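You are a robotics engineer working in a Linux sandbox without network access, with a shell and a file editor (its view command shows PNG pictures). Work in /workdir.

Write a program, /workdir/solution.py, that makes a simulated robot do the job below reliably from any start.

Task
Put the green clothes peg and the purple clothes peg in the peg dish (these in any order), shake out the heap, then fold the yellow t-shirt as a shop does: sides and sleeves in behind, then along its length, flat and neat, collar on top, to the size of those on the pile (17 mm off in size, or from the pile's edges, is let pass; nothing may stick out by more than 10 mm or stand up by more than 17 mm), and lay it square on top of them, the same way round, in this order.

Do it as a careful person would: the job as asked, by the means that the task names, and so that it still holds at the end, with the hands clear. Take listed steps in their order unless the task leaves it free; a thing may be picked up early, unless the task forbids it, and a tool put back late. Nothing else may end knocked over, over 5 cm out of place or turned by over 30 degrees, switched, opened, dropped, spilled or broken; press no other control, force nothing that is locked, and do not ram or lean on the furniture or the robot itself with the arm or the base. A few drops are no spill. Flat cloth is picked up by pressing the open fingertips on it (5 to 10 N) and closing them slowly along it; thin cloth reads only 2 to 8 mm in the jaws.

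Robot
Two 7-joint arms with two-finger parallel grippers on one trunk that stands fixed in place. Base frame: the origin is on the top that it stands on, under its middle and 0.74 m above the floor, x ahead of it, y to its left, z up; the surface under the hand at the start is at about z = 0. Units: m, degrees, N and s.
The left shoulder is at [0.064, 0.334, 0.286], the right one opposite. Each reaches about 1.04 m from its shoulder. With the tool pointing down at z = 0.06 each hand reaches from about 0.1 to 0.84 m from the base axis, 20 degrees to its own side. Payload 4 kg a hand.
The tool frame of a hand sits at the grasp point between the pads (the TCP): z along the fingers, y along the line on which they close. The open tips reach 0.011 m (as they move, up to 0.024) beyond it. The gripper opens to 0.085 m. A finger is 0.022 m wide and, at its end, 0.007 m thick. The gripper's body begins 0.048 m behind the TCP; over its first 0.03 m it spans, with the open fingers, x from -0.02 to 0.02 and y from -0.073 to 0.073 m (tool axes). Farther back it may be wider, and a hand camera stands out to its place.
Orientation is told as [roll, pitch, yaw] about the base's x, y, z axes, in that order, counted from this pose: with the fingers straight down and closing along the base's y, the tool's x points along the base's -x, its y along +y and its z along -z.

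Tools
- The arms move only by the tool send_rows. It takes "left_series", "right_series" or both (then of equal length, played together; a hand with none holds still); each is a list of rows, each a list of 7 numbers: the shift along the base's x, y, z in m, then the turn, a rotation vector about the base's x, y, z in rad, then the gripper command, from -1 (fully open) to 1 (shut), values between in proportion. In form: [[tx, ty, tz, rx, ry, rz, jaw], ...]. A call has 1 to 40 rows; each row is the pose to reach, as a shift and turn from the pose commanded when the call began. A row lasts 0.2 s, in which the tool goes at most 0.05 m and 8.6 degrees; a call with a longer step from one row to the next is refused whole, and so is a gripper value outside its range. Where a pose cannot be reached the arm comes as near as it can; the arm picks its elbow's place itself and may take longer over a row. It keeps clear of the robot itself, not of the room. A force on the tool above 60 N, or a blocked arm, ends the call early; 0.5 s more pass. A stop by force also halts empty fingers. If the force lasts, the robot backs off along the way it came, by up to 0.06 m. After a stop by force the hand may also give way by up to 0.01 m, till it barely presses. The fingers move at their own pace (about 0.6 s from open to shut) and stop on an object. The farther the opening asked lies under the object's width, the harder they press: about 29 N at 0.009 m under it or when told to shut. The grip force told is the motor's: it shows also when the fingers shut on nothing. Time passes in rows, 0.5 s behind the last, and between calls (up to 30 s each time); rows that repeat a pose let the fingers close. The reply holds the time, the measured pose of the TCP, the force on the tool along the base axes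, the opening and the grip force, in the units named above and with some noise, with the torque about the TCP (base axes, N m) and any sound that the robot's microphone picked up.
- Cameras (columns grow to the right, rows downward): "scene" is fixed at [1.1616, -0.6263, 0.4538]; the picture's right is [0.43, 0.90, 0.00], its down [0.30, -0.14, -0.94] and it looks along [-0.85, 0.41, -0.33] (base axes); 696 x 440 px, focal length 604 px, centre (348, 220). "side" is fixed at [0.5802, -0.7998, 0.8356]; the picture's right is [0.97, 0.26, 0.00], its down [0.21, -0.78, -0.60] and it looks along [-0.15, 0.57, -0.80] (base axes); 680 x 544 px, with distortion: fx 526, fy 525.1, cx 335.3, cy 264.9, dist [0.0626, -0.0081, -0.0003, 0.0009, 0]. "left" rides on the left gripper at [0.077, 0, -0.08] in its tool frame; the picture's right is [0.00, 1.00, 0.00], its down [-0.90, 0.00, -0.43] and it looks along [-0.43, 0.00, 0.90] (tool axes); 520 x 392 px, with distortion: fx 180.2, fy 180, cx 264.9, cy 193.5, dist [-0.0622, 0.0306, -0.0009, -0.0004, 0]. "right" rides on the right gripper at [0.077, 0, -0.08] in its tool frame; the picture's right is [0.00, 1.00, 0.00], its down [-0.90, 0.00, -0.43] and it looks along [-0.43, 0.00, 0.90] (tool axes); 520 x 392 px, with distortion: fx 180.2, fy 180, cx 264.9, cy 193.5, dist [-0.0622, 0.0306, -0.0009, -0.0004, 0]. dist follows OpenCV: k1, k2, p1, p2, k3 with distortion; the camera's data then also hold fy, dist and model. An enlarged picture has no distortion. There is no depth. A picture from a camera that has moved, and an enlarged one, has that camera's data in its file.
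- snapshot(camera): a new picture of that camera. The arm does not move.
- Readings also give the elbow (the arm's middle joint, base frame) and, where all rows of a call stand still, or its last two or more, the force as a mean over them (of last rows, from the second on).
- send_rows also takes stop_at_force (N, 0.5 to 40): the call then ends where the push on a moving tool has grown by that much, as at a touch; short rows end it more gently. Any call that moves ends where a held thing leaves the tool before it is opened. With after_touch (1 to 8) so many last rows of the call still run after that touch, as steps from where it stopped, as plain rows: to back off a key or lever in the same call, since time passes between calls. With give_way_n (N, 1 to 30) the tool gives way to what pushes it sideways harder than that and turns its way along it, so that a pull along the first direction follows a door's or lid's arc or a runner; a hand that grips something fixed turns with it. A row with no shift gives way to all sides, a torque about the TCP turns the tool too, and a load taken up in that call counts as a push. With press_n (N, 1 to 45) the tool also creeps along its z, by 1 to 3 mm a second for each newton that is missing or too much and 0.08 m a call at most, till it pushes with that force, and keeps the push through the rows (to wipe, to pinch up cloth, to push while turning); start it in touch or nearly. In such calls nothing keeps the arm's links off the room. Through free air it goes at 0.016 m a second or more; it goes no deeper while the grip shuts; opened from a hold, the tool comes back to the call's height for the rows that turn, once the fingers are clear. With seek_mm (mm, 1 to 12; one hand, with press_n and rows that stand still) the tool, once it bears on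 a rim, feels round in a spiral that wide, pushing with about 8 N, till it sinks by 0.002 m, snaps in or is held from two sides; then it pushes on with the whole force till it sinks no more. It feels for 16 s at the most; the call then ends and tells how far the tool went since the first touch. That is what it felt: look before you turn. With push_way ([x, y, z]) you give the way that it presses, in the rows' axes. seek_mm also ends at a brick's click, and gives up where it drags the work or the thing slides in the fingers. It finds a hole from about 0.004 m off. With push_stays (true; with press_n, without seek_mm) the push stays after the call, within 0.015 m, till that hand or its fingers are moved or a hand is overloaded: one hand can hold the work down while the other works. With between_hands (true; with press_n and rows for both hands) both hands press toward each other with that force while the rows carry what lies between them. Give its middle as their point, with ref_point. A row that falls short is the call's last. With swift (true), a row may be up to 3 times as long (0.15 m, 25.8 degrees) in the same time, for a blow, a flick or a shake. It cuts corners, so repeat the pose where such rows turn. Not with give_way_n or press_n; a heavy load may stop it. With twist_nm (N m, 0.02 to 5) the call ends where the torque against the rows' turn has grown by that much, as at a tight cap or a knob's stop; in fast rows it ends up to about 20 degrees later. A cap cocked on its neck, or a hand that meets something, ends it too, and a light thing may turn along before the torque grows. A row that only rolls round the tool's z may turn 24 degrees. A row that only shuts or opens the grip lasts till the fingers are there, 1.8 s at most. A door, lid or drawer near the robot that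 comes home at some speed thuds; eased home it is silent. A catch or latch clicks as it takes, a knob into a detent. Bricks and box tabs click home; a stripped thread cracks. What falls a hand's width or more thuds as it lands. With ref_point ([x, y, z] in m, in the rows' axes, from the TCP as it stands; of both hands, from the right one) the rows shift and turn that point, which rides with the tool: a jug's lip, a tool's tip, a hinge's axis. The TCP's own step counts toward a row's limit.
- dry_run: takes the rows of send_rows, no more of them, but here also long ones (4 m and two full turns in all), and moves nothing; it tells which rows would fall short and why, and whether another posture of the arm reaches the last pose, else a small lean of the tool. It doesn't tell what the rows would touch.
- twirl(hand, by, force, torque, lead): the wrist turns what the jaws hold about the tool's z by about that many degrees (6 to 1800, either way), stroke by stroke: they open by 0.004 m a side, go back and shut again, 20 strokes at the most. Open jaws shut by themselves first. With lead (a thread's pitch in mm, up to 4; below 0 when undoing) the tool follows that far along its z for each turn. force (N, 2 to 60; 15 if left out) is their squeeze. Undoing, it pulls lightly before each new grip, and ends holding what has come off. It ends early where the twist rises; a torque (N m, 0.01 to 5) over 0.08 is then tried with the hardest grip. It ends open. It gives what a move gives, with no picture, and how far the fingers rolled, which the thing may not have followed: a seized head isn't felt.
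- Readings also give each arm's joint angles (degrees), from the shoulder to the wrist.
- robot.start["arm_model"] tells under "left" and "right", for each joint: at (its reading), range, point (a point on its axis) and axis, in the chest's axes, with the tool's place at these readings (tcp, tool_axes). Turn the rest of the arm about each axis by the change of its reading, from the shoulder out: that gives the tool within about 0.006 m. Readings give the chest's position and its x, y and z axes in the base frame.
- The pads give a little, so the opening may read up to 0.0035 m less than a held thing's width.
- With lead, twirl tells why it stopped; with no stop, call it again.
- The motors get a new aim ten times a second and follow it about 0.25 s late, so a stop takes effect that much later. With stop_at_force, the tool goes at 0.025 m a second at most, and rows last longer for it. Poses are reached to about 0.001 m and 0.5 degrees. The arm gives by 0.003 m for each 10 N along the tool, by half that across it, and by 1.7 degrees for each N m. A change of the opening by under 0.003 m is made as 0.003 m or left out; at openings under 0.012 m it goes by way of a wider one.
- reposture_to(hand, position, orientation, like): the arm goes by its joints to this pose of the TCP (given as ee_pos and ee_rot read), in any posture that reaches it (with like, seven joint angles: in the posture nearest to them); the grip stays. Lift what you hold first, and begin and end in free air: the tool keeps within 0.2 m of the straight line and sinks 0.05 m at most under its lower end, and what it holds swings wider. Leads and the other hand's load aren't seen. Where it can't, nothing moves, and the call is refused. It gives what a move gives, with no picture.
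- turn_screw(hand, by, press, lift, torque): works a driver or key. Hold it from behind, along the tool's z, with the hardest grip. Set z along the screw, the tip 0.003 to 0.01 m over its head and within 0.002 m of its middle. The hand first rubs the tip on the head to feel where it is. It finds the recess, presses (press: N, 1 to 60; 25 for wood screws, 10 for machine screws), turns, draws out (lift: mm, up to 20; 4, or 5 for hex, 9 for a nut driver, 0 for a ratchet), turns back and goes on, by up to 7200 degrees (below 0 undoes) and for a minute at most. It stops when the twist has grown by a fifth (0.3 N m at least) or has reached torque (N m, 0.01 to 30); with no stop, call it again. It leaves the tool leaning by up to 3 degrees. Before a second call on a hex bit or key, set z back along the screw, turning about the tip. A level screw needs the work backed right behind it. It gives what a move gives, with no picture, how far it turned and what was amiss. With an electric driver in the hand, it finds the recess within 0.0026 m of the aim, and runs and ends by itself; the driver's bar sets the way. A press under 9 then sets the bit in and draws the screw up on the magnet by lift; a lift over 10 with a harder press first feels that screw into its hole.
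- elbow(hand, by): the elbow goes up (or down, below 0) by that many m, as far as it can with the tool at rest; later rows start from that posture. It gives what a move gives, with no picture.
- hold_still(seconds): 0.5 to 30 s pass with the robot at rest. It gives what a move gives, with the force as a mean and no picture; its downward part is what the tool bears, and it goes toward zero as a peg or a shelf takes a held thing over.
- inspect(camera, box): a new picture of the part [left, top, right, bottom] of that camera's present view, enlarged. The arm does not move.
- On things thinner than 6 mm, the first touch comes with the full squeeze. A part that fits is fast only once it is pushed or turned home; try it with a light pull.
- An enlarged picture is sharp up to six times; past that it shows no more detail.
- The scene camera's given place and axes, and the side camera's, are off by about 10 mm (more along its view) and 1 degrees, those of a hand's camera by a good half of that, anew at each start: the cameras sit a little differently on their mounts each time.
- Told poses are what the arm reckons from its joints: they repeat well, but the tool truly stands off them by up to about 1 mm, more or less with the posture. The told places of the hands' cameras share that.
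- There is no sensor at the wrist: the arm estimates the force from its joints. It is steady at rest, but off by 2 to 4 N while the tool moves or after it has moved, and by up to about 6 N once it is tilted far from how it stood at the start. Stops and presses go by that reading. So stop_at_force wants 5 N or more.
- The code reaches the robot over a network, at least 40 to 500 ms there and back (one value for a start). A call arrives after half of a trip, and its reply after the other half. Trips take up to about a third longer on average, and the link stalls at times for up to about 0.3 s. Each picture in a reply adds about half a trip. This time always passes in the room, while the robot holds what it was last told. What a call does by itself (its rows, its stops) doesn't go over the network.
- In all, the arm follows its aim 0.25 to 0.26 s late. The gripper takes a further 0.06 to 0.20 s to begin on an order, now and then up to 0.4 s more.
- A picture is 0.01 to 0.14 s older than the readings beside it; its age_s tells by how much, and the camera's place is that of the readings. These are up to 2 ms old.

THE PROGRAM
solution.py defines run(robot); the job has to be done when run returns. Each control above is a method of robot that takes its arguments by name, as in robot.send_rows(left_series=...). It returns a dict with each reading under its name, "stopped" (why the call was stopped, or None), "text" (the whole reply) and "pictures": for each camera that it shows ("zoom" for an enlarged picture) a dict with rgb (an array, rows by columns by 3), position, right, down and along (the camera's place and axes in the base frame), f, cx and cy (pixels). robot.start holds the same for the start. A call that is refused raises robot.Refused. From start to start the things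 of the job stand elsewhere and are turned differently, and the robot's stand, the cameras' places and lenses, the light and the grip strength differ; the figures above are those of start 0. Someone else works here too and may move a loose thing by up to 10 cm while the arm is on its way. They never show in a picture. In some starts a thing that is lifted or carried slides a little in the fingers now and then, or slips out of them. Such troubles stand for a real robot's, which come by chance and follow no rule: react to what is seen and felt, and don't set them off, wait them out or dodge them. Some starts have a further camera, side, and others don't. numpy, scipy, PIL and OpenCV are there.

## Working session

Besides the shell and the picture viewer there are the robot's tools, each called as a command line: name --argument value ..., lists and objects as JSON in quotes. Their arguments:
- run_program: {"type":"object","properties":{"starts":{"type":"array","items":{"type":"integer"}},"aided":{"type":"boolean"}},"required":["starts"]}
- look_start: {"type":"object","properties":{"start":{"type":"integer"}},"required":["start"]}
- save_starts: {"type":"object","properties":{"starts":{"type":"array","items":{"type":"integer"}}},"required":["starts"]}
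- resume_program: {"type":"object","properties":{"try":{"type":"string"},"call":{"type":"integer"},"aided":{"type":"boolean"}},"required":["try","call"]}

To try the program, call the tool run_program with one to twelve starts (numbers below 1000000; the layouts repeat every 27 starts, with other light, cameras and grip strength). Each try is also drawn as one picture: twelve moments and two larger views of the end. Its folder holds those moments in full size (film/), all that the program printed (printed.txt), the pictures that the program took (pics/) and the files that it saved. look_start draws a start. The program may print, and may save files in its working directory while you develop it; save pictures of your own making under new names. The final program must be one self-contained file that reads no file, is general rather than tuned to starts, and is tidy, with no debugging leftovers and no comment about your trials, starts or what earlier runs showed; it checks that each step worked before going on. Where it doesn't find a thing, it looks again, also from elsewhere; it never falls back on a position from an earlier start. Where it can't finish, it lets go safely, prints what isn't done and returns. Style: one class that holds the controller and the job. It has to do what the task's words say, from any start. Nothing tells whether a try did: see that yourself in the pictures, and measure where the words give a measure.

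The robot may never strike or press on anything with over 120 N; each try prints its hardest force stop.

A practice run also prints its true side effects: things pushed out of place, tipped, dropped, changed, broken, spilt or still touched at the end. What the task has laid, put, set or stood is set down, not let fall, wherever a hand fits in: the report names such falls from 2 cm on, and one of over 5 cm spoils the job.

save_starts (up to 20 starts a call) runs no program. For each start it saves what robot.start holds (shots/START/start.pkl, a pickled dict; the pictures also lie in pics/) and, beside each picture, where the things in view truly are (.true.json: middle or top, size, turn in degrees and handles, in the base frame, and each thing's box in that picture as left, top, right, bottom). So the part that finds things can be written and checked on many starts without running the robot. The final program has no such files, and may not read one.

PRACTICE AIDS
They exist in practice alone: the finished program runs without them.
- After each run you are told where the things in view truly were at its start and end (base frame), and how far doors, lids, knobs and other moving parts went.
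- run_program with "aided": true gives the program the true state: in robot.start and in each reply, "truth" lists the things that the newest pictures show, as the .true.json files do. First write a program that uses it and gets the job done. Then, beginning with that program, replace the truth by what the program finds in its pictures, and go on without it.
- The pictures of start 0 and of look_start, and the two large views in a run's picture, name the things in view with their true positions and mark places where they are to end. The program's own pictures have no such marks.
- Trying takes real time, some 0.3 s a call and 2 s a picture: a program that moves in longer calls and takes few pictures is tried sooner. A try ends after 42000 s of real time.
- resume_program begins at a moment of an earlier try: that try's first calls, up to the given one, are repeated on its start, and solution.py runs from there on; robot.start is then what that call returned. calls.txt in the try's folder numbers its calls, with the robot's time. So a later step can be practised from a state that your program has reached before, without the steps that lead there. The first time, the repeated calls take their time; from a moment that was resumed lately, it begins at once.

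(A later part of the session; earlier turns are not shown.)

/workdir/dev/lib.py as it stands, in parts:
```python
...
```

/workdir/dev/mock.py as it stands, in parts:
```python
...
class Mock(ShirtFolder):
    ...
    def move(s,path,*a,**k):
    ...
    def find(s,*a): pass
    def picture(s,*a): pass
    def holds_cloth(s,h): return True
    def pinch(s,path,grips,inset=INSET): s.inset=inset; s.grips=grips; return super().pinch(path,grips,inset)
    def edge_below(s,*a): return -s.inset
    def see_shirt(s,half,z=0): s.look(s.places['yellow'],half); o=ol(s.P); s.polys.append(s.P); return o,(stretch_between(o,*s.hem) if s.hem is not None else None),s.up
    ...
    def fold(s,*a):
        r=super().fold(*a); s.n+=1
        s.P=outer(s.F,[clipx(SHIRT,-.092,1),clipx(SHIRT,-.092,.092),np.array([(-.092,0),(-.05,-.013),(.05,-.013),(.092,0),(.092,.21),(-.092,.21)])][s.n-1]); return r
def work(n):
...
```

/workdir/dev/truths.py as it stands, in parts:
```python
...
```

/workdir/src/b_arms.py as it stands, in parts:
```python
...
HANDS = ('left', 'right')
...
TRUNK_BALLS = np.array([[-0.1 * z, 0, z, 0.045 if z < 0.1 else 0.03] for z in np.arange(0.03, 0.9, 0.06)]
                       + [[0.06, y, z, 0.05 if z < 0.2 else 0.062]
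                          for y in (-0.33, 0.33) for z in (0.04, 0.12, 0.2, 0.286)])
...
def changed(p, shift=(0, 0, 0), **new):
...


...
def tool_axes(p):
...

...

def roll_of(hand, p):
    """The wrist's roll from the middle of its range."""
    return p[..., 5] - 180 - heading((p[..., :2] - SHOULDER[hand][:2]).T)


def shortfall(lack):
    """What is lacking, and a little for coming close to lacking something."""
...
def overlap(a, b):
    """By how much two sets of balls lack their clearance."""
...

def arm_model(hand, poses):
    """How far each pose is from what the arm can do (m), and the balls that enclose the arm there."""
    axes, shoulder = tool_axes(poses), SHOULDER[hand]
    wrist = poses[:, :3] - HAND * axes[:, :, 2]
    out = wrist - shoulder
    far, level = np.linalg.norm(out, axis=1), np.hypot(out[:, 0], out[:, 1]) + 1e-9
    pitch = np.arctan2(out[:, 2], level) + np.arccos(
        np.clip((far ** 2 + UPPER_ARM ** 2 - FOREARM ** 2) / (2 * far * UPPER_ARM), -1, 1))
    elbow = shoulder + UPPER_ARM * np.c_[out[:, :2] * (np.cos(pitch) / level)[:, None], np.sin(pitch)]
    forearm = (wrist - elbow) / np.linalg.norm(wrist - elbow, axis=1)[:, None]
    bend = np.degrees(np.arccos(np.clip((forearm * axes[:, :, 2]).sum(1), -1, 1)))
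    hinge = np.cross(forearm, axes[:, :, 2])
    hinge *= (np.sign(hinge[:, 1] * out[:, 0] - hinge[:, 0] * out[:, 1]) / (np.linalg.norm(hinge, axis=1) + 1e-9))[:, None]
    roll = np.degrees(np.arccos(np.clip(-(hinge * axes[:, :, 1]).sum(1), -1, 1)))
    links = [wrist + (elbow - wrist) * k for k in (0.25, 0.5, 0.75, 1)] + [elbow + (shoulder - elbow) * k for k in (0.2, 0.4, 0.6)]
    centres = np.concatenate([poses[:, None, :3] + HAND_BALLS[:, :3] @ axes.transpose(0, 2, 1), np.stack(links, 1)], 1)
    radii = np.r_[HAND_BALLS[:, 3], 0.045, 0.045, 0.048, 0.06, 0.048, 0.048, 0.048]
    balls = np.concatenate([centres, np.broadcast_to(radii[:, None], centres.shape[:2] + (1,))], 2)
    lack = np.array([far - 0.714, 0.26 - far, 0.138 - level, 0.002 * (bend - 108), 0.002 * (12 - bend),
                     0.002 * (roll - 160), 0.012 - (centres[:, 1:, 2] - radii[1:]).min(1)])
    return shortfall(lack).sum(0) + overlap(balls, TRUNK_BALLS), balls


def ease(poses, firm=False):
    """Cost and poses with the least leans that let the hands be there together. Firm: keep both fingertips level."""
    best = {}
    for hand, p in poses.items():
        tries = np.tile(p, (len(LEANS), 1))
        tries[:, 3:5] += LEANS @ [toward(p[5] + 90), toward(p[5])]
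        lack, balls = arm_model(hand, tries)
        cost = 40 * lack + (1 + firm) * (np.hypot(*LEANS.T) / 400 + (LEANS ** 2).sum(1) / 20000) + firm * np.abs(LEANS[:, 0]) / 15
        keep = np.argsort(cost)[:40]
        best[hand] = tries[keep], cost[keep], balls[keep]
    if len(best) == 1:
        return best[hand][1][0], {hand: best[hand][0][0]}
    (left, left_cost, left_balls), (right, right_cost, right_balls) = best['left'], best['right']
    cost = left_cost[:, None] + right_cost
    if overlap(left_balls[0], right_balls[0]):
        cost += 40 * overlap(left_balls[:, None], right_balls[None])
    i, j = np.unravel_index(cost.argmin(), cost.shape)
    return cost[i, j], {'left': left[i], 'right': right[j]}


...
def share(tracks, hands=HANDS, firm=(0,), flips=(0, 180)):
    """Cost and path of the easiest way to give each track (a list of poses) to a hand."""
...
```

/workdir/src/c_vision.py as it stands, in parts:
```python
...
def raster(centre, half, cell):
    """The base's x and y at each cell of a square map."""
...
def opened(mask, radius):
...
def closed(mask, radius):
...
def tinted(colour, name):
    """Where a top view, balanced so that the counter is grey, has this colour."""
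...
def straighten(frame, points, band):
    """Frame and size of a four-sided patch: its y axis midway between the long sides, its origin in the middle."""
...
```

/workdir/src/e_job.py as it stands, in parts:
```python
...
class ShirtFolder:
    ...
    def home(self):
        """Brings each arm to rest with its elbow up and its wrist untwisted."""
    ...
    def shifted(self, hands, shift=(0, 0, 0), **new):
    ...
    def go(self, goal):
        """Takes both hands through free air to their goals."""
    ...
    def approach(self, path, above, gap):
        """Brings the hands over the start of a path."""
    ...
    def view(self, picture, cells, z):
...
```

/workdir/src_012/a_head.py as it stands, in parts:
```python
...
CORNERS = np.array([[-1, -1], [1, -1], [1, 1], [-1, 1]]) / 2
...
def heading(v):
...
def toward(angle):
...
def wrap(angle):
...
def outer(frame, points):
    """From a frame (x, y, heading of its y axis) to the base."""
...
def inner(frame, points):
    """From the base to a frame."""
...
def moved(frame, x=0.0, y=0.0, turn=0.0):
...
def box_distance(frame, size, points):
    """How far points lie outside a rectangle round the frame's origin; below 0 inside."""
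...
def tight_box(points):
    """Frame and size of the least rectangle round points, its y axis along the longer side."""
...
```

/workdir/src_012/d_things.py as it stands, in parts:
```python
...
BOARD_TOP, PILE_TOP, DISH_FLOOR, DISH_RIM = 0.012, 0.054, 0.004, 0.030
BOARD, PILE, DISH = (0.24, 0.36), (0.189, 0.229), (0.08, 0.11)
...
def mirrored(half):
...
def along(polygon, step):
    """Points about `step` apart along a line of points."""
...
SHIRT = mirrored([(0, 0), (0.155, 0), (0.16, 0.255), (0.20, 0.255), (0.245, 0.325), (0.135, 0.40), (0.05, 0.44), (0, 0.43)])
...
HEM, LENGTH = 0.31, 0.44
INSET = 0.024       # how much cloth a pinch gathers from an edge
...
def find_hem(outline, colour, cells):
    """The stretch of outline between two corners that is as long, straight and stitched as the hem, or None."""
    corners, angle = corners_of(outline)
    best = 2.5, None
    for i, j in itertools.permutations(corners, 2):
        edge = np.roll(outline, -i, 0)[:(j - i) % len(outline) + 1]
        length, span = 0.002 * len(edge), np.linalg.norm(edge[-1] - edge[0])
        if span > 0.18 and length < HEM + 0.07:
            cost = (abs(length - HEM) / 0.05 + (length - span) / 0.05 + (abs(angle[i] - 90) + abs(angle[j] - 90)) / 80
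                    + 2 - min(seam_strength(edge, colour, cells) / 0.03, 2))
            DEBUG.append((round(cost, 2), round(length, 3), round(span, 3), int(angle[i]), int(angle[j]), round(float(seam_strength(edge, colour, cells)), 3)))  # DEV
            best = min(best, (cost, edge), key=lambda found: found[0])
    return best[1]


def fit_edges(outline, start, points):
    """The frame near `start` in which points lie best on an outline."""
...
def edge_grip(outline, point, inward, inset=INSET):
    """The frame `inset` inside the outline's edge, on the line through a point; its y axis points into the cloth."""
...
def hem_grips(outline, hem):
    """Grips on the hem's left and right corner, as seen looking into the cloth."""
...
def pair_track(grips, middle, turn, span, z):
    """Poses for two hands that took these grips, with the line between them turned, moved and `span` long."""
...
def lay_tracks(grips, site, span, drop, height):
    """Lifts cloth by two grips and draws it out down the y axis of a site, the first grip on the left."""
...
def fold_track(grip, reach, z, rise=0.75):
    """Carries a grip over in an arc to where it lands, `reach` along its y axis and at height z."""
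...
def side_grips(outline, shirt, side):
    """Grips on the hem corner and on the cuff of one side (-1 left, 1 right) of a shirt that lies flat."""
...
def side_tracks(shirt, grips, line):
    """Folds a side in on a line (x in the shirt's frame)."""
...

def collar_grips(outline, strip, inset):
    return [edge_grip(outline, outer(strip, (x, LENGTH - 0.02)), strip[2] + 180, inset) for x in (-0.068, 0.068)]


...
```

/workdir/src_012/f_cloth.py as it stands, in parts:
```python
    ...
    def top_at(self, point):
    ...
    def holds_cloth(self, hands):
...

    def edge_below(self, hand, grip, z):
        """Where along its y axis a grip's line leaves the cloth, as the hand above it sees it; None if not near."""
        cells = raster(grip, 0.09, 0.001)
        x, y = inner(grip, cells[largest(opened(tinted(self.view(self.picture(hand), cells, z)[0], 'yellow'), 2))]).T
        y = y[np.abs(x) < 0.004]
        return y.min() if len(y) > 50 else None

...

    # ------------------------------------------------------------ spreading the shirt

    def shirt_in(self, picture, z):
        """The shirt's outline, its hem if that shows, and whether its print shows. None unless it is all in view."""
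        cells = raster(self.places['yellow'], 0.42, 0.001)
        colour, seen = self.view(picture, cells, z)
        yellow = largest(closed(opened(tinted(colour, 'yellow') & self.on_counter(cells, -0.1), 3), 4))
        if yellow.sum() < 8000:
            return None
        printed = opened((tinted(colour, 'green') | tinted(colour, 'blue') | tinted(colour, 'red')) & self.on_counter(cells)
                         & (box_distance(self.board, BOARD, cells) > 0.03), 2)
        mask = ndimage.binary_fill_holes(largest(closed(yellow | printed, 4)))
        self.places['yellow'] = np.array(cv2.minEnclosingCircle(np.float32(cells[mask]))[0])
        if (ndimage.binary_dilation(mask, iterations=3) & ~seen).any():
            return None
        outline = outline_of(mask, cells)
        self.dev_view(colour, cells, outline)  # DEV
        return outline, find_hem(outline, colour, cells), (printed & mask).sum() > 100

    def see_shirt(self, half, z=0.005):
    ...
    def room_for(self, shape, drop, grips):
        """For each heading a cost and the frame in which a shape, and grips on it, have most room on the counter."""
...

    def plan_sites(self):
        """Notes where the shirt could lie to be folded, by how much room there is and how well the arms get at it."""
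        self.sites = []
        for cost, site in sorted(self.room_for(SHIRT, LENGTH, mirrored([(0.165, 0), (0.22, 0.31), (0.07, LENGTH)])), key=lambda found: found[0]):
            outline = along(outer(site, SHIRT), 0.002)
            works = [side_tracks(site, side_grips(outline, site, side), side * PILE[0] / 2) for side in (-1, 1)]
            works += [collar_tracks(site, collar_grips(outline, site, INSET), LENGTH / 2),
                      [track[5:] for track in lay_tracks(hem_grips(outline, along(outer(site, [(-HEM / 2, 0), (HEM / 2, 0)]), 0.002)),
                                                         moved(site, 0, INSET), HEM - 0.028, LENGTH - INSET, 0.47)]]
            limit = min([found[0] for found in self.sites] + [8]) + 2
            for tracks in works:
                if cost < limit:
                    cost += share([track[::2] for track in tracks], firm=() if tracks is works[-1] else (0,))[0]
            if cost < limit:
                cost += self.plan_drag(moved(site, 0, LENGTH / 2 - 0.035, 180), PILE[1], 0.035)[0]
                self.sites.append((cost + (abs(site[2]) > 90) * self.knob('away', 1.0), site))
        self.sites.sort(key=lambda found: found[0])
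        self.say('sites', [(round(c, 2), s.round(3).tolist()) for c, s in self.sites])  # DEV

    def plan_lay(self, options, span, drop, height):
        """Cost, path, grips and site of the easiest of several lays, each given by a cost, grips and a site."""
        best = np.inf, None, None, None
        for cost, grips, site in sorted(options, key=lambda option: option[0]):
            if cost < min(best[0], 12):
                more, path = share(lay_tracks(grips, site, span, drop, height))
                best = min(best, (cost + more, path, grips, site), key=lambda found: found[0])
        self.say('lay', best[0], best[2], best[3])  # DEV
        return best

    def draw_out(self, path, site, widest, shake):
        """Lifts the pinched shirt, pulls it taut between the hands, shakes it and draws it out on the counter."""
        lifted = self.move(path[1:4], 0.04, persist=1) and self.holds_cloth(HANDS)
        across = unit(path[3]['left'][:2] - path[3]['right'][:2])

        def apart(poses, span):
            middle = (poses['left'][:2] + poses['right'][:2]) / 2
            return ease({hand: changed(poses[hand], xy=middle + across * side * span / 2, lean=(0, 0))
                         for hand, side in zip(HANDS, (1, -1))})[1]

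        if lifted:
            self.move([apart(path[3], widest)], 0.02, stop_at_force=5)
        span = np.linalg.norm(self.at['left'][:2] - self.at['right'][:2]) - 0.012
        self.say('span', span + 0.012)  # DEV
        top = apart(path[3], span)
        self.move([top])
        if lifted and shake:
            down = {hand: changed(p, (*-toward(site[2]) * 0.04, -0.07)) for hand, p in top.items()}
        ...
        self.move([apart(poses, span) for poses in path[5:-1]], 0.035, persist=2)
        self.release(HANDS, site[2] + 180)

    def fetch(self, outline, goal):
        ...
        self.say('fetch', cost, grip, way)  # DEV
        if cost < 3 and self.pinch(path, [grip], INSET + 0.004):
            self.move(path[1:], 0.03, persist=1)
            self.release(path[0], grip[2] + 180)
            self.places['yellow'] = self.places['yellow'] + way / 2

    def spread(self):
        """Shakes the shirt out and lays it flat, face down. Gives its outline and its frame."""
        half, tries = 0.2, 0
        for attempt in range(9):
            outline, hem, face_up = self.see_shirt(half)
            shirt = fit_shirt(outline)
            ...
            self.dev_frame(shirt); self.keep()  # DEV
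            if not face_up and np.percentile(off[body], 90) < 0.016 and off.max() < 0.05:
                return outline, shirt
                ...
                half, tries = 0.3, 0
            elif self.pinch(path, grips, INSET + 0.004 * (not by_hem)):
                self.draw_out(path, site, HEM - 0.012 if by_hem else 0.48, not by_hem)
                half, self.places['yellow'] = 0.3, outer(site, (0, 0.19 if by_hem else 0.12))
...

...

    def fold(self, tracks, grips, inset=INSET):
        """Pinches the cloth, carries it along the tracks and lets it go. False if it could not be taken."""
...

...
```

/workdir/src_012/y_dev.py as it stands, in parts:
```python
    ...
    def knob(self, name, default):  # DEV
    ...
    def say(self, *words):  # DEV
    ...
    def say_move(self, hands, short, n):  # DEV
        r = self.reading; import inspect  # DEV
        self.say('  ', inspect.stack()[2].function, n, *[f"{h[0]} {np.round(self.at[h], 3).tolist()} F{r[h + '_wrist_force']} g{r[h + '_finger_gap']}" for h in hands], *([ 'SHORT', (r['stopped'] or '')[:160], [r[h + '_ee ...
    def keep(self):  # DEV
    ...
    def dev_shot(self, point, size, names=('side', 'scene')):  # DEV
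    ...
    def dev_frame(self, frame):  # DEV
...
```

View /workdir/view/cat.png

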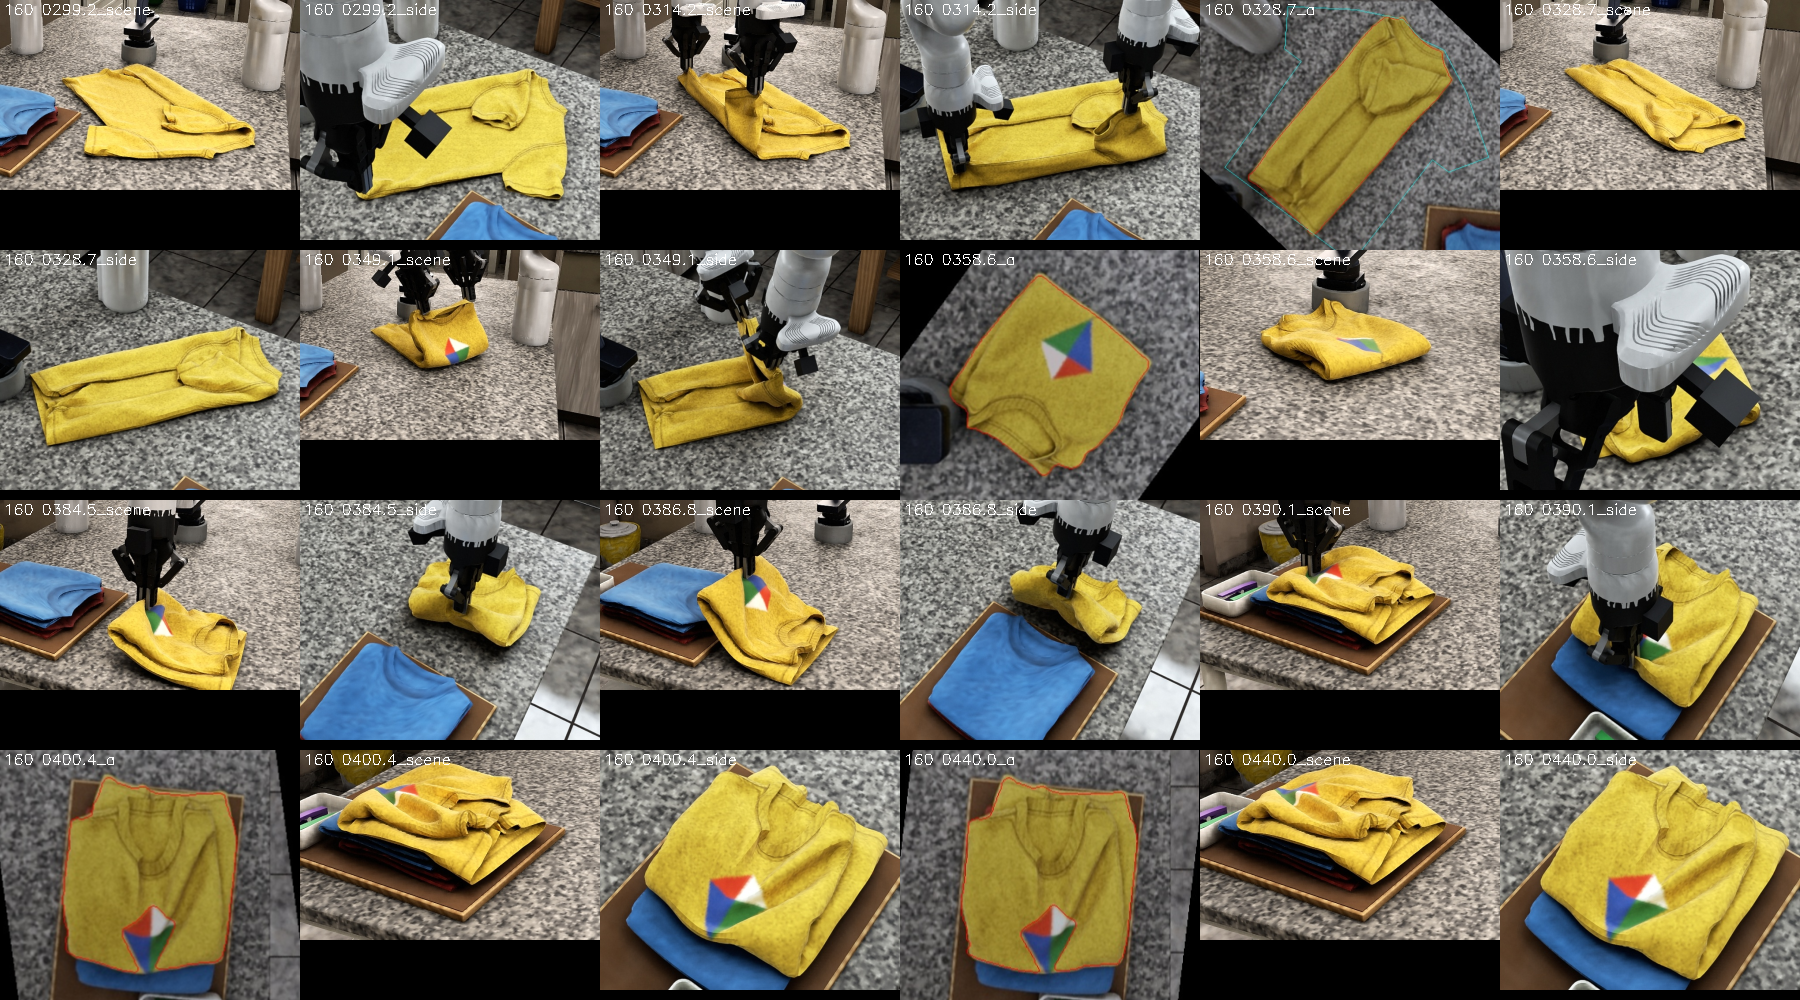

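```bash
cd /workdir && python3 - <<'E'
import re
p='src/d_things.py'; s=open(p).read()
s=s.replace("    best = 2.5, None\n","    best = 1.1, None\n")
s=s.replace("""    return best[1]


def fit_edges""","""    return best[1] if cv2.contourArea(np.float32(outline)) > 0.085 else None


def fit_edges""")
i=s.index('def collar_grips')
s=s[:i]+'''def end_grips(outline, frame, end, inset):
    """Grips on both corners at one end (-1 or 1, along the frame's y) of a shirt whose sides are folded in."""
    y = end * (end * inner(frame, outline)[:, 1]).max()
    return [edge_grip(outline, outer(frame, (x, y)), frame[2] + 90 + 90 * end, inset) for x in (-0.073, 0.073)]


def length_tracks(strip, grips, line):
    """Folds an end over on a line (y in the strip's frame)."""
    return [fold_track(grip, 2 * abs(inner(strip, grip[:2])[1] - line), 0.016, 0.62) for grip in grips]


def hang_tracks(grips, goals, drop, turn, away, behind=0.01):
    """Lifts the folded shirt by two grips till it hangs, turns it, and lays it down with the grips at their goals."""
    middle, goal = (np.mean([frame[:2] for frame in pair], 0) for pair in (grips, goals))
    span, inward = np.linalg.norm(grips[1][:2] - grips[0][:2]), toward(grips[0][2])
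    lifted, over = middle + inward * 0.75 * drop, goal + away * (drop + behind)
    steps = [(middle, 0, span, 0), (middle + inward * 0.3 * drop, 0, span, 0.55 * drop), (lifted, 0, span, drop + 0.03)]
    steps += [(lifted + (over - lifted) * k, turn * k, span, drop + 0.1) for k in np.linspace(0, 1, 3 + int(abs(turn) / 25))]
    lay = [(drop + behind, drop + 0.01, 0), (0.75 * drop, 0.78 * drop, 0), (0.38 * drop, 0.45 * drop, 5), (0.1 * drop, 0.03, 15), (0, 0.008, 20)]
    path = [pair_track(grips, *step) for step in steps]
    path += [[changed(p, lean=away * lean) for p in pair_track(grips, goal + away * y, turn, span, PILE_TOP + z)] for y, z, lean in lay]
    return list(zip(*path))


def packet_of(outline, collar):
    """Frame and size of the folded shirt, whose collar is about toward this heading."""
    frame = tight_box(outline)[0]
    frame[2] += 90 * np.round((collar - frame[2]) / 90)
    return straighten(frame, outline, (0.15, 0.8))
'''
open(p,'w').write(s)

p='src/f_cloth.py'; s=open(p).read()
a=s.index('    def edge_below'); b=s.index('    # ------------------------------------------------------------ spreading')
s=s[:a]+'''    def lies_as_seen(self, hand, grip, outline):
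        """Whether the hand above a grip sees the cloth's edge where the outline has it."""
        cells = raster(grip, 0.09, 0.001)
        colour, seen = self.view(self.picture(hand), cells, self.top_at(grip) + 0.005)
        cloth = closed(opened(tinted(colour, 'yellow'), 2), 4)
        off = ndimage.distance_transform_edt(cloth) + ndimage.distance_transform_edt(~cloth)
        near = outline[np.linalg.norm(outline - outer(grip, (0, -0.02)), axis=1) < 0.035]
        column, row = np.int32((near - cells[0, 0]) * 1000).T
        off = off[row, column][seen[row, column]]
        self.say('edge', hand, len(off), np.median(off) if len(off) else None)  # DEV
        return len(off) < 5 or np.median(off) < 11

    def pinch(self, path, grips, outline, inset=INSET, tilt=0):
        """Takes the cloth at the start of a path: the outer finger, lower by `tilt`, gathers its edge against the inner one."""
        own = {hand: min(grips, key=lambda grip: np.linalg.norm(grip[:2] - p[:2])) for hand, p in path[0].items()}
        gap = inset + 0.01
        start = ease({hand: changed(p, xy=outer(own[hand], (0, -gap / 3)), lean=toward(own[hand][2]) * tilt)
                      for hand, p in path[0].items()}, True)[1]

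        def jaws(opening, up):
            return {hand: resting(changed(p, xy=outer(own[hand], (0, -opening / 2 - 0.001)), gap=opening), self.top_at(p) + up)
                    for hand, p in start.items()}

        self.home()
        if not (self.approach([jaws(gap, 0)] + path[1:], 0.08, gap)
                and all(self.lies_as_seen(hand, grip, outline) for hand, grip in own.items())):
            return False
        if self.move([jaws(gap, 0.03)]) and self.move([jaws(gap, 0.0015)] * 2, 0.012):
            self.move([jaws(gap * part, 0.0015) for part in (0.7, 0.4, 0.15, 0, 0)])
            if self.holds_cloth(own):
                return True
        self.move([jaws(gap, 0.006)] * 2 + [jaws(gap, 0.06)], 0.03)
        return False

    def release(self, hands, way, z, wipe=0.01, gap=0.024):
        """Opens the fingers, strokes the edge that they held along the heading `way`, presses it down to z and rises."""
        apart = {hand: resting(changed(p, (*toward(way) * gap / 2, 0), gap=gap), p[2]) for hand, p in self.shifted(hands).items()}
        level = ease({hand: changed(p, (*toward(way) * wipe, 0), lean=(0, 0)) for hand, p in apart.items()}, True)[1]
        down, up = ({hand: resting(p, z + rise) for hand, p in level.items()} for rise in (0, 0.08))
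        self.move([apart, apart, level, down], 0.02, persist=1)
        self.move([up], 0.03, persist=1)

'''+s[b:]

a=s.index('        printed = opened('); b=s.index("        mask = ndimage.binary_fill_holes")
s=s[:a]+'''        hull = cv2.fillConvexPoly(np.zeros(seen.shape, 'u1'), cv2.convexHull(cv2.findNonZero(np.uint8(yellow))), 1) > 0
        printed = opened((tinted(colour, 'green') | tinted(colour, 'blue') | tinted(colour, 'red')) & hull
                         & ((box_distance(self.board, BOARD, cells) > 0.01) | (z > PILE_TOP)), 2)
'''+s[b:]

a=s.index('    def plan_sites'); b=s.index('    def plan_lay')
s=s[:a]+'''    def plan_sites(self):
        """Notes where the shirt could lie to be folded, by how much room there is and how well the arms get at it."""
        self.sites = []
        for cost, site in sorted(self.room_for(SHIRT, LENGTH, mirrored([(0.165, 0), (0.22, 0.31), (0.07, LENGTH)])), key=lambda found: found[0]):
            outline = along(outer(site, SHIRT), 0.002)
            packet = moved(site, 0, LENGTH - PILE[1] / 2)
            if self.knob('way', 'B1')[0] == 'A': packet = moved(site, 0, PILE[1] / 2 - 0.013, 180)  # DEV
            works = [side_tracks(site, side_grips(outline, site, side), side * PILE[0] / 2) for side in (-1, 1)]
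            works += [length_tracks(site, end_grips(outline, site, 1 if self.knob('way', 'B1')[0] == 'A' else -1, INSET), LENGTH - PILE[1]),
                      [track[5:] for track in lay_tracks(hem_grips(outline, along(outer(site, [(-HEM / 2, 0), (HEM / 2, 0)]), 0.002)),
                                                         moved(site, 0, INSET), HEM - 0.028, LENGTH - INSET, 0.47)]]
            limit = min([found[0] for found in self.sites] + [12]) + 2
            for tracks in works:
                if cost < limit:
                    cost += share([track[::2] for track in tracks], firm=() if tracks is works[-1] else (0,))[0]
            if cost < limit:
                cost += self.plan_stack(along(outer(packet, CORNERS[[0, 1, 2, 3, 0]] * PILE), 0.002), packet, PILE)[0] / 3
                self.sites.append((cost, site))
        self.sites.sort(key=lambda found: found[0])
        self.say('sites', [(round(c, 2), s.round(3).tolist()) for c, s in self.sites])  # DEV

'''+s[b:]
s=s.replace("        self.release(HANDS, site[2] + 180)\n","        self.release(HANDS, site[2] + 180, 0.004, 0.025)\n")
s=s.replace("self.pinch(path, [grip], INSET + 0.004):","self.pinch(path, [grip], outline, INSET + 0.004):")
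s=s.replace("            self.release(path[0], grip[2] + 180)\n","            self.release(path[0], grip[2] + 180, 0.004, 0.025)\n")
s=s.replace("        half, tries = 0.2, 0\n","        half, tries, slack = 0.2, 0, 0.013\n")
s=s.replace("np.percentile(off[body], 90) < 0.016 and off.max() < 0.05:","np.percentile(off[body], 90) < slack and off[body].max() < 2.5 * slack and off.max() < 0.09:")
s=s.replace("""            elif self.pinch(path, grips, INSET + 0.004 * (not by_hem)):
""","""            elif self.pinch(path, grips, outline, INSET + 0.004 * (not by_hem)):
                slack += 0.003 * by_hem
""")
a=s.index('    def fold(self')
s=s[:a]+'''    def fold(self, tracks, grips, outline, inset=INSET, tilt=0):
        """Pinches the cloth, carries it along the tracks and lets it go. False if it could not be taken."""
        cost, path = share(tracks)
        self.say('fold', cost, grips)  # DEV
        if cost > 4 or not self.pinch(path, grips, outline, inset, tilt):
            return False
        self.move(path[1:], 0.035, persist=1)
        if tilt: self.dev_shot([*self.places['yellow'], 0.03], 0.5)  # DEV
        self.release(path[0], grips[0][2], 0.002 + 0.003 * bool(tilt), self.knob('wipe', 0.01))
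        return True

    def fold_side(self, outline, shirt, side, line, other=-1):
        """Folds one side and its sleeve in; the shirt's left edge is at x = `other`. Gives the new outline and frame."""
        edge = along(np.maximum(SHIRT, (other, 0)), 0.01)
        for _ in range(4):
            grips = [grip for grip in side_grips(outline, shirt, side) if side * (inner(shirt, grip[:2])[0] - line) > 0.008]
            if not grips:
                return outline, shirt
            self.fold(side_tracks(shirt, grips, line), grips, outline, 0.022)
            outline = self.see_shirt(0.28)[0]
            shirt = fit_edges(outline, shirt, edge[(side * edge[:, 0] < 0.07) & (np.abs(edge[:, 0]) < 0.165)])
            x, y = inner(shirt, outline).T  # DEV
            self.dev_frame(shirt); self.say('side', side, line, shirt, [np.round((x[np.abs(y - k) < 0.005].min(), x[np.abs(y - k) < 0.005].max()), 4).tolist() for k in (0.02, 0.1, 0.2, 0.28, 0.34, 0.38)]); self.keep()  # DEV
        raise RuntimeError('a side of the shirt cannot be folded in')

    def fold_length(self, outline, shirt):
        """Folds the hem up behind the shoulders. Gives the new outline."""
        for _ in range(3):
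            strip, size = straighten(shirt, outline, (0.1, 0.8))
            y = inner(strip, outline)[:, 1]
            end, inset = (1, 0.034) if self.knob('way', 'B1')[0] == 'A' else (-1, self.knob('hem', 0.022))
            grips = end_grips(outline, strip, end, inset)
            self.say('strip', strip, size, np.percentile(y, 4))  # DEV
            if self.fold(length_tracks(strip, grips, (np.percentile(y, 4) + y.max() - 0.015) / 2), grips, outline, inset, 6 - 3 * (end > 0)):
                self.places['yellow'] = outer(strip, (0, -end * 0.11))
                outline = self.see_shirt(0.18, 0.012)[0]
                self.say('folded', inner(strip, outline).min(0), inner(strip, outline).max(0))  # DEV
                return outline
            outline = self.see_shirt(0.28)[0]
        raise RuntimeError('the shirt cannot be folded along its length')

    def plan_stack(self, outline, packet, size):
        """Cost, path and grips of the easiest way to take the folded shirt by its fold and turn it over onto the pile."""
        flip, end, inset = self.knob('way', 'B1')[0] == 'B', 1 if self.knob('way', 'B1')[1] == '5' else -1, self.knob('inset', INSET)
        grips, best = end_grips(outline, packet, end, inset), (np.inf, None, None)
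        goals = [outer(self.pile, inner(packet, grip[:2]) * [1 - 2 * flip, 1]) for grip in grips]
        least = wrap(heading(goals[1] - goals[0]) - heading(grips[1][:2] - grips[0][:2]))
        for turn in least + np.array([0, -360, 360]):
            if abs(turn) < 230:
                cost, path = share(hang_tracks(grips, goals, size[1] - inset, turn, -end * toward(self.pile[2]), self.knob('behind', 0.01)))
                best = min(best, (cost, path, grips), key=lambda found: found[0])
        return best

    def stack(self, outline, shirt):
        way, inset = self.knob('way', 'B1'), self.knob('inset', INSET)
        for _ in range(3):
            self.find('blue', 0.24, PILE_TOP, self.measure_pile)
            packet, size = packet_of(outline, shirt[2] + 180 * (way[0] == 'A'))
            cost, path, grips = self.plan_stack(outline, packet, size)
            self.say('packet', packet, size, cost); self.keep()  # DEV
            if self.pinch(path, grips, outline, inset, 6):
                self.dev_shot([*packet[:2], 0.03], 0.35)  # DEV
                self.move(path[1:3], 0.035, persist=1)  # DEV
                self.dev_shot(path[2]['left'][:3] / 2 + path[2]['right'][:3] / 2 - [0, 0, 0.1], 0.4)  # DEV
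                self.move(path[3:-4], 0.035, persist=1)
                self.dev_shot(path[-5]['left'][:3] / 2 + path[-5]['right'][:3] / 2 - [0, 0, 0.12], 0.45)  # DEV
                self.move(path[-4:-2], 0.03, persist=1)  # DEV
                self.dev_shot([*self.pile[:2], 0.09], 0.4)  # DEV
                self.move(path[-2:], 0.03, persist=1)
                self.dev_shot([*self.pile[:2], 0.06], 0.35)  # DEV
                self.release(HANDS, self.pile[2] + 180 * (way[1] == '1'), PILE_TOP - 0.004, self.knob('wipe', 0.01))
                self.places['yellow'] = self.pile[:2]
                outline = self.see_shirt(0.18, PILE_TOP + 0.012)[0]
                packet, size = packet_of(outline, self.pile[2])
                self.say('placed', inner(self.pile, packet[:2]), wrap(packet[2] - self.pile[2]), size, inner(self.pile, outline).min(0), inner(self.pile, outline).max(0)); self.keep()  # DEV
                return
            outline = self.see_shirt(0.18, 0.012)[0]
        raise RuntimeError('the folded shirt cannot be taken up')

    def fold_shirt(self):
        self.plan_sites()
        outline, shirt = self.spread()
        line = self.knob('line', 0.088)
        outline, shirt = self.fold_side(outline, shirt, -1, -line)
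        x, y = inner(shirt, outline).T
        first = np.median([x[np.abs(y - level) < 0.005].min() for level in np.arange(0.03, 0.38, 0.02)])
        outline, shirt = self.fold_side(outline, shirt, 1, line + np.clip(first + 0.092, -0.008, 0.008), first)
        self.stack(self.fold_length(outline, shirt), shirt)
'''
open(p,'w').write(s)

p='src/b_arms.py'; s=open(p).read()
s=s.replace('''def roll_of(''','''def resting(p, z):
    """The pose raised or lowered till the lowest corner of its fingertips is at height z."""
    return changed(p, z=z + np.abs(tool_axes(p)[2, :2]) @ [0.011, p[6] / 2 + 0.004])


def roll_of(''')
open(p,'w').write(s)

p='src/y_dev.py'; s=open(p).read()
s=s.replace('''g{r[h + '_finger_gap']}" for h''','''g{r[h + '_finger_gap']} J{np.int32(r[h + '_joint angles']).tolist()}" for h''')
open(p,'w').write(s)
p='src/z_run.py'; s=open(p).read()
s=re.sub(r"KNOBS = .*","KNOBS = dict(way=['B1', 'B1', 'B5', 'B1', 'A5', 'B1'], inset=[0.024, 0.03, 0.034, 0.018, 0.03, 0.024], behind=[0.01, 0.02, 0.01, 0.0, 0.01, 0.02], wipe=[0.01, 0.01, 0.01, 0.0, 0.01, 0.018])  # DEV",s)
open(p,'w').write(s)

p='dev/mock.py'; s=open(p).read()
s=s.replace("def pinch(s,path,grips,inset=INSET): s.inset=inset; s.grips=grips; return super().pinch(path,grips,inset)","def pinch(s,path,grips,*a): s.grips=grips; return super().pinch(path,grips,*a)")
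s=s.replace("def edge_below(s,*a): return -s.inset","def lies_as_seen(s,*a): return True\n    def release(s,hands,way,z,*a):\n        super().release(hands,way,z,*a)\n        if z>.03: s.P=outer(s.pile,CORNERS*PILE)")
s=s.replace("np.array([(-.092,0),(-.05,-.013),(.05,-.013),(.092,0),(.092,.21),(-.092,.21)])]","np.array([(-.092,0),(-.05,-.013),(.05,-.013),(.092,0),(.092,.21),(-.092,.21)]) if s.knob('way','B')[0]=='A' else np.clip(SHIRT,(-.092,.212),(.092,1))]")
open(p,'w').write(s)
E
python3 dev/build.py && cd dev && time python3 mock.py
```

```text
1297 lines
1 0 ok 67s T140 S[(2.9, 45), (3.58, 30), (3.82, 165)] | lay 1.5 A0 | lay 4.7 A30 | fold 0.3 | fold 0.2 | fold 1.1 | release!3/4 l0 r10 o16 | go!0/34 l0 r10 o16 | Z 2.7 | pinch!2/3 l32 r0 o4 | pinch!0/3 l32 r0 o4 | stack!1/9 l18 r0 o1
0 -45 ok 92s T129 S[(0.89, -135), (0.99, -150), (1.03, -120)] | lay 0.8 A-135 | lay 1.2 A-135 | fold 0.0 | fold 0.0 | fold 0.5 | Z 1.3
3 0 ok 64s T135 S[(2.64, 45), (3.76, -150), (4.01, -180)] | lay 1.7 A0 | lay 4.3 A45 | release!4/6 l34 r1 o0 | release!0/4 l34 r1 o0 | fold 0.5 | fold 0.2 | fold 0.7 | Z 2.2 | go!18/23 l38 r0 o0 | stack!1/9 l48 r0 o5
2 -45 ok 89s T136 S[(4.41, -135), (5.3, -45), (5.53, -60)] | lay 1.4 A-150 | lay 5.4 A-135 | fold 0.2 | fold 0.2 | fold 0.7 | release!7/8 l34 r1 o0 | release!0/4 l34 r1 o0 | go!0/38 l35 r0 o0 | Z 6.9 | stack!4/5 l50 r0 o1 | release!1/7 l63 r0 o6 | release!3/4 l24 r0 o36 | go!0/28 l24 r0 o36
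4 45 ok 88s T154 S[(2.65, -120), (2.96, -150), (3.42, -60)] | lay 5.3 A-120 | fetch 0.4 | lay 2.2 A-15 | lay 3.6 A-120 | fold 0.1 | fold 0.4 | fold 0.6 | Z 1.3
5 45 ok 90s T146 S[(1.02, -135), (1.23, -120), (1.43, -75)] | lay 1.9 A-105 | lay 1.3 A-135 | fold 0.0 | fold 0.0 | fold 0.5 | go!5/46 l0 r0 o21 | Z 1.6
6 0 ok 55s T138 S[(3.49, 30), (3.59, 165), (5.17, -150)] | lay 1.3 A0 | lay 5.2 A30 | fold 0.3 | fold 0.2 | fold 1.2 | release!3/4 l0 r13 o14 | go!0/35 l0 r13 o14 | Z 2.1
7 0 ok 54s T134 S[(3.69, 30), (4.7, -150), (5.79, -180)] | lay 1.5 A0 | lay 5.2 A30 | fold 0.3 | fold 0.1 | fold 1.0 | Z 2.5 | pinch!2/3 l38 r0 o4 | pinch!0/3 l38 r0 o4 | pinch!0/6 l20 r0 o4 | stack!1/9 l20 r0 o1
9 0 ok 67s T138 S[(4.38, 165), (4.66, 45), (4.77, -180)] | lay 1.6 A135 | draw_out!6/18 l0 r20 o0 | lay 5.2 A165 | fold 0.1 | fold 1.4 | fold 0.5 | Z 1.3
8 45 ok 113s T155 S[(2.57, -120), (2.69, -135), (3.42, -45)] | lay 5.2 A-75 | fetch 0.2 | lay 2.1 A-105 | release!5/8 l0 r26 o33 | release!3/4 l0 r43 o33 | go!1/17 l0 r37 o40 | lay 3.2 A-135 | fold 0.0 | fold 0.3 | pinch!2/3 l0 r20 o0 | pinch!0/3 l0 r20 o0 | fold 0.9 | Z 4.1 | go!20/26 l0 r0 o39 | stack!22/24 l0 r21 o0
10 0 ok 64s T133 S[(1.8, -120), (2.06, -150), (2.18, -135)] | lay 1.0 A-60 | lay 2.5 A-120 | fold 0.1 | fold 0.3 | fold 0.6 | Z 1.4 | release!3/4 l1 r0 o29 | go!0/31 l1 r0 o29
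11 0 ok 65s T135 S[(2.37, 45), (2.73, -150), (2.99, 30)] | lay 1.5 A0 | lay 3.7 A45 | release!4/6 l39 r1 o0 | release!0/4 l39 r1 o0 | go!0/18 l18 r0 o0 | fold 0.4 | fold 0.2 | fold 0.6 | Z 2.5 | go!18/23 l39 r0 o0 | stack!1/9 l33 r0 o1
12 0 ok 64s T135 S[(2.13, -120), (2.15, -150), (2.23, -135)] | lay 1.0 A-60 | lay 2.6 A-150 | fold 0.0 | fold 1.6 | fold 0.6 | Z 1.4 | release!3/4 l0 r0 o28 | go!0/30 l0 r0 o28
14 45 ok 57s T140 S[(2.09, -120), (2.34, -60), (3.08, -150)] | lay 2.1 A-60 | lay 2.7 A-120 | fold 0.1 | fold 0.4 | fold 0.6 | Z 1.4
13 0 ok 87s T134 S[(1.58, -105), (1.62, -120), (1.79, -90)] | lay 1.1 A-105 | lay 2.1 A-120 | fold 0.0 | fold 0.1 | fold 0.8 | Z 1.8 | release!3/4 l5 r1 o47 | go!0/21 l5 r1 o47
Still running in the background as job /tmp/bash_jobs.1000/0da64392c1a6 (pid 5121).
```

```bash
tail -n +17 /tmp/bash_jobs.1000/0da64392c1a6/stdout; cd /workdir/dev; V=1 timeout 500 python3 mock.py 3 7 2>&1 | cut -c1-330
```

```text
15 -45 ok 94s T130 S[(1.1, -135), (1.54, -150), (2.1, 150)] | lay 1.2 A-135 | lay 1.5 A-135 | fold 0.0 | fold 0.1 | fold 0.5 | Z 1.6 | release!3/4 l6 r0 o37 | go!0/26 l6 r0 o37
16 -45 ok 86s T126 S[(0.91, -135), (1.11, 165), (1.35, -180)] | lay 0.3 A-135 | lay 1.3 A-135 | fold 0.0 | fold 0.0 | fold 0.5 | Z 1.2
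17 0 ok 68s T135 S[(1.51, -120), (2.03, -150), (2.06, -135)] | lay 1.0 A-60 | lay 2.2 A-120 | fold 0.1 | fold 0.2 | fold 0.6 | Z 1.4 | release!3/4 l1 r0 o31 | go!0/38 l1 r0 o31
18 0 ok 66s T137 S[(2.04, -150), (2.13, -120), (2.23, -135)] | lay 1.3 A-60 | lay 2.5 A-150 | fold 0.0 | fold 1.6 | fold 0.6 | Z 1.4 | release!3/4 l1 r0 o34 | go!0/37 l1 r0 o34
19 -45 ok 79s T127 S[(2.11, -135), (2.51, -45), (3.24, -150)] | lay 0.5 A-135 | lay 2.7 A-135 | fold 0.1 | fold 0.2 | fold 0.6 | Z 1.6 | release!3/4 l14 r0 o14 | go!0/27 l14 r0 o14
20 -45 ok 90s T132 S[(2.6, -135), (2.99, -150), (3.03, 150)] | lay 0.4 A-135 | lay 3.2 A-135 | fold 0.1 | fold 0.2 | fold 0.5 | Z 3.5 | go!21/27 l36 r0 o0 | pinch!2/3 l18 r0 o0 | pinch!0/3 l18 r0 o0 | stack!4/5 l25 r0 o1 | release!1/7 l34 r0 o4 | release!3/4 l1 r0 o22 | go!5/27 l36 r0 o0
21 0 ok 46s T144 S[(4.85, 15), (4.88, 30), (5.33, -75)] | lay 1.6 A0 | lay 6.0 A-75 | fold 0.3 | fold 0.8 | fold 0.7 | pinch!2/3 l0 r3 o19 | pinch!0/3 l0 r3 o19 | Z 1.0
22 0 ok 76s T137 S[(1.33, -120), (1.51, -150), (2.03, -135)] | lay 0.9 A-105 | draw_out!6/18 l0 r28 o0 | release!2/4 l0 r27 o0 | go!0/16 l0 r21 o0 | lay 1.9 A-120 | fold 0.1 | fold 0.2 | fold 0.6 | Z 1.4 | release!3/4 l1 r0 o26 | go!0/38 l1 r0 o26
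23 0 ok 61s T139 S[(3.64, 30), (4.16, 165), (4.74, -165)] | lay 1.6 A0 | lay 5.3 A30 | fold 0.3 | fold 0.2 | fold 1.2 | release!3/4 l0 r13 o14 | go!0/35 l0 r13 o14 | Z 2.2
25 0 ok 68s T133 S[(2.84, 30), (3.1, 45), (3.91, -150)] | lay 1.3 A0 | lay 4.0 A30 | fold 0.2 | fold 0.1 | fold 1.0 | Z 2.5 | pinch!2/3 l34 r0 o4 | pinch!0/3 l34 r0 o4 | stack!1/9 l27 r0 o1 | release!3/4 l19 r0 o4 | go!0/20 l19 r0 o4
24 45 ok 109s T150 S[(1.04, -135), (1.16, -120), (1.45, -75)] | lay 2.7 A-105 | fetch 0.2 | lay 0.9 A-105 | lay 1.4 A-135 | fold 0.0 | fold 0.0 | fold 0.5 | pinch!2/3 l0 r17 o4 | pinch!0/3 l0 r17 o4 | pinch!0/6 l0 r15 o4 | Z 1.7
26 0 ok 52s T134 S[(4.32, 30), (5.89, 45), (6.0, 150)] | lay 1.8 A0 | lay 6.6 A30 | draw_out!14/21 l29 r0 o0 | fold 0.4 | fold 0.2 | fold 1.3 | pinch!2/3 l16 r21 o7 | pinch!1/3 l20 r21 o7 | pinch!0/6 l20 r21 o7 | fold!0/15 l5 r24 o7 | Z 2.4 | pinch!2/3 l27 r0 o1 | pinch!0/3 l27 r0 o1 | stack!1/9 l24 r0 o1
('STRAIN', 'pinch', '2/3 l38 r0 o4') {'left': array([  0.254,   0.22 ,   0.033,   2.18 ,   8.2  , 300.111,   0.034]), 'right': array([  0.327,   0.093,   0.038,  -9.86 ,  28.962, 300.111,   0.034])}
('STRAIN', 'pinch', '0/3 l38 r0 o4') {'left': array([  0.254,   0.22 ,   0.033,   2.18 ,   8.2  , 300.111,   0.034]), 'right': array([  0.327,   0.093,   0.038,  -9.86 ,  28.962, 300.111,   0.034])}
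('STRAIN', 'pinch', '0/6 l20 r0 o4') {'left': array([  0.254,   0.22 ,   0.005,   2.18 ,   8.2  , 300.111,   0.034]), 'right': array([  0.327,   0.093,   0.009,  -9.86 ,  28.962, 300.111,   0.034])}
('STRAIN', 'stack', '1/9 l20 r0 o1') {'left': array([  0.282,   0.236,   0.03 ,   1.843,   2.803, 300.111,   0.   ]), 'right': array([  0.355,   0.11 ,   0.034,  -8.148,  23.019, 300.111,   0.   ])}
7 0 ok 57s T134 S[(3.69, 30), (4.7, -150), (5.79, -180)] | lay 1.5 A0 | lay 5.2 A30 | fold 0.3 | fold 0.1 | fold 1.0 | Z 2.5 | pinch!2/3 l38 r0 o4 | pinch!0/3 l38 r0 o4 | pinch!0/6 l20 r0 o4 | stack!1/9 l20 r0 o1
('STRAIN', 'release', '4/6 l34 r1 o0') {'left': array([  0.024,   0.086,   0.01 ,  -4.243,   4.243, 135.   ,   0.024]), 'right': array([  0.226,  -0.116,   0.007,   4.243,  -4.243, 315.   ,   0.024])}
('STRAIN', 'release', '0/4 l34 r1 o0') {'left': array([  0.024,   0.086,   0.005,  -4.243,   4.243, 135.   ,   0.024]), 'right': array([  0.226,  -0.116,   0.005,   4.243,  -4.243, 315.   ,   0.024])}
('STRAIN', 'go', '18/23 l38 r0 o0') {'left': array([  0.245,   0.221,   0.156,   7.273,  14.546, 295.714,   0.041]), 'right': array([  0.353,  -0.007,   0.156, -14.546,  21.819, 295.714,   0.041])}
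('STRAIN', 'stack', '1/9 l48 r0 o5') {'left': array([  0.259,   0.222,   0.03 ,   0.   ,   4.243, 315.   ,   0.   ]), 'right': array([  0.362,   0.119,   0.033, -13.789,  20.153, 315.   ,   0.   ])}
3 0 ok 69s T135 S[(2.64, 45), (3.76, -150), (4.01, -180)] | lay 1.7 A0 | lay 4.3 A45 | release!4/6 l34 r1 o0 | release!0/4 l34 r1 o0 | fold 0.5 | fold 0.2 | fold 0.7 | Z 2.2 | go!18/23 l38 r0 o0 | stack!1/9 l48 r0 o5
```

```bash
cd /workdir && cat > /tmp/a.py <<'E'
import sys; sys.path.insert(0,'/workdir/dev')
from lib import *
import inspect
src=open('/workdir/src/b_arms.py').read()
a=src.index('def arm_model'); b=src.index('def ease')
exec(src[a:b].replace('def arm_model','def am2').replace("return shortfall(lack).sum(0) + overlap(balls, TRUNK_BALLS), balls","return lack.T, overlap(balls, TRUNK_BALLS), bend, roll"))
for p in ([  0.254,   0.22 ,   0.033,   2.18 ,   8.2  , 300.111,   0.034],[  0.254,   0.22 ,   0.005,   2.18 ,   8.2  , 300.111,   0.034],[  0.024,   0.086,   0.01 ,  -4.243,   4.243, 135.   ,   0.024],[  0.259,   0.222,   0.03 ,   0.   ,   4.243, 315.   ,   0.   ],[  0.245,   0.221,   0.156,   7.273,  14.546, 295.714,   0.041]):
    print(am2('left',np.array([p])))
E
python3 /tmp/a.py
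```

```text
(array([[-0.462,  0.008, -0.102, -0.181, -0.011,  0.027, -0.071]]), array([0.]), array([17.593]), array([173.732]))
(array([[-0.469,  0.015, -0.102, -0.194,  0.002, -0.008, -0.043]]), array([0.]), array([11.165]), array([156.027]))
(array([[-0.44 , -0.014, -0.131, -0.186, -0.006, -0.258, -0.052]]), array([0.032]), array([15.203]), array([30.763]))
(array([[-0.463,  0.009, -0.101, -0.187, -0.005,  0.035, -0.07 ]]), array([0.]), array([14.722]), array([177.666]))
(array([[-0.408, -0.046, -0.102, -0.112, -0.08 ,  0.037, -0.188]]), array([0.]), array([51.756]), array([178.266]))
```

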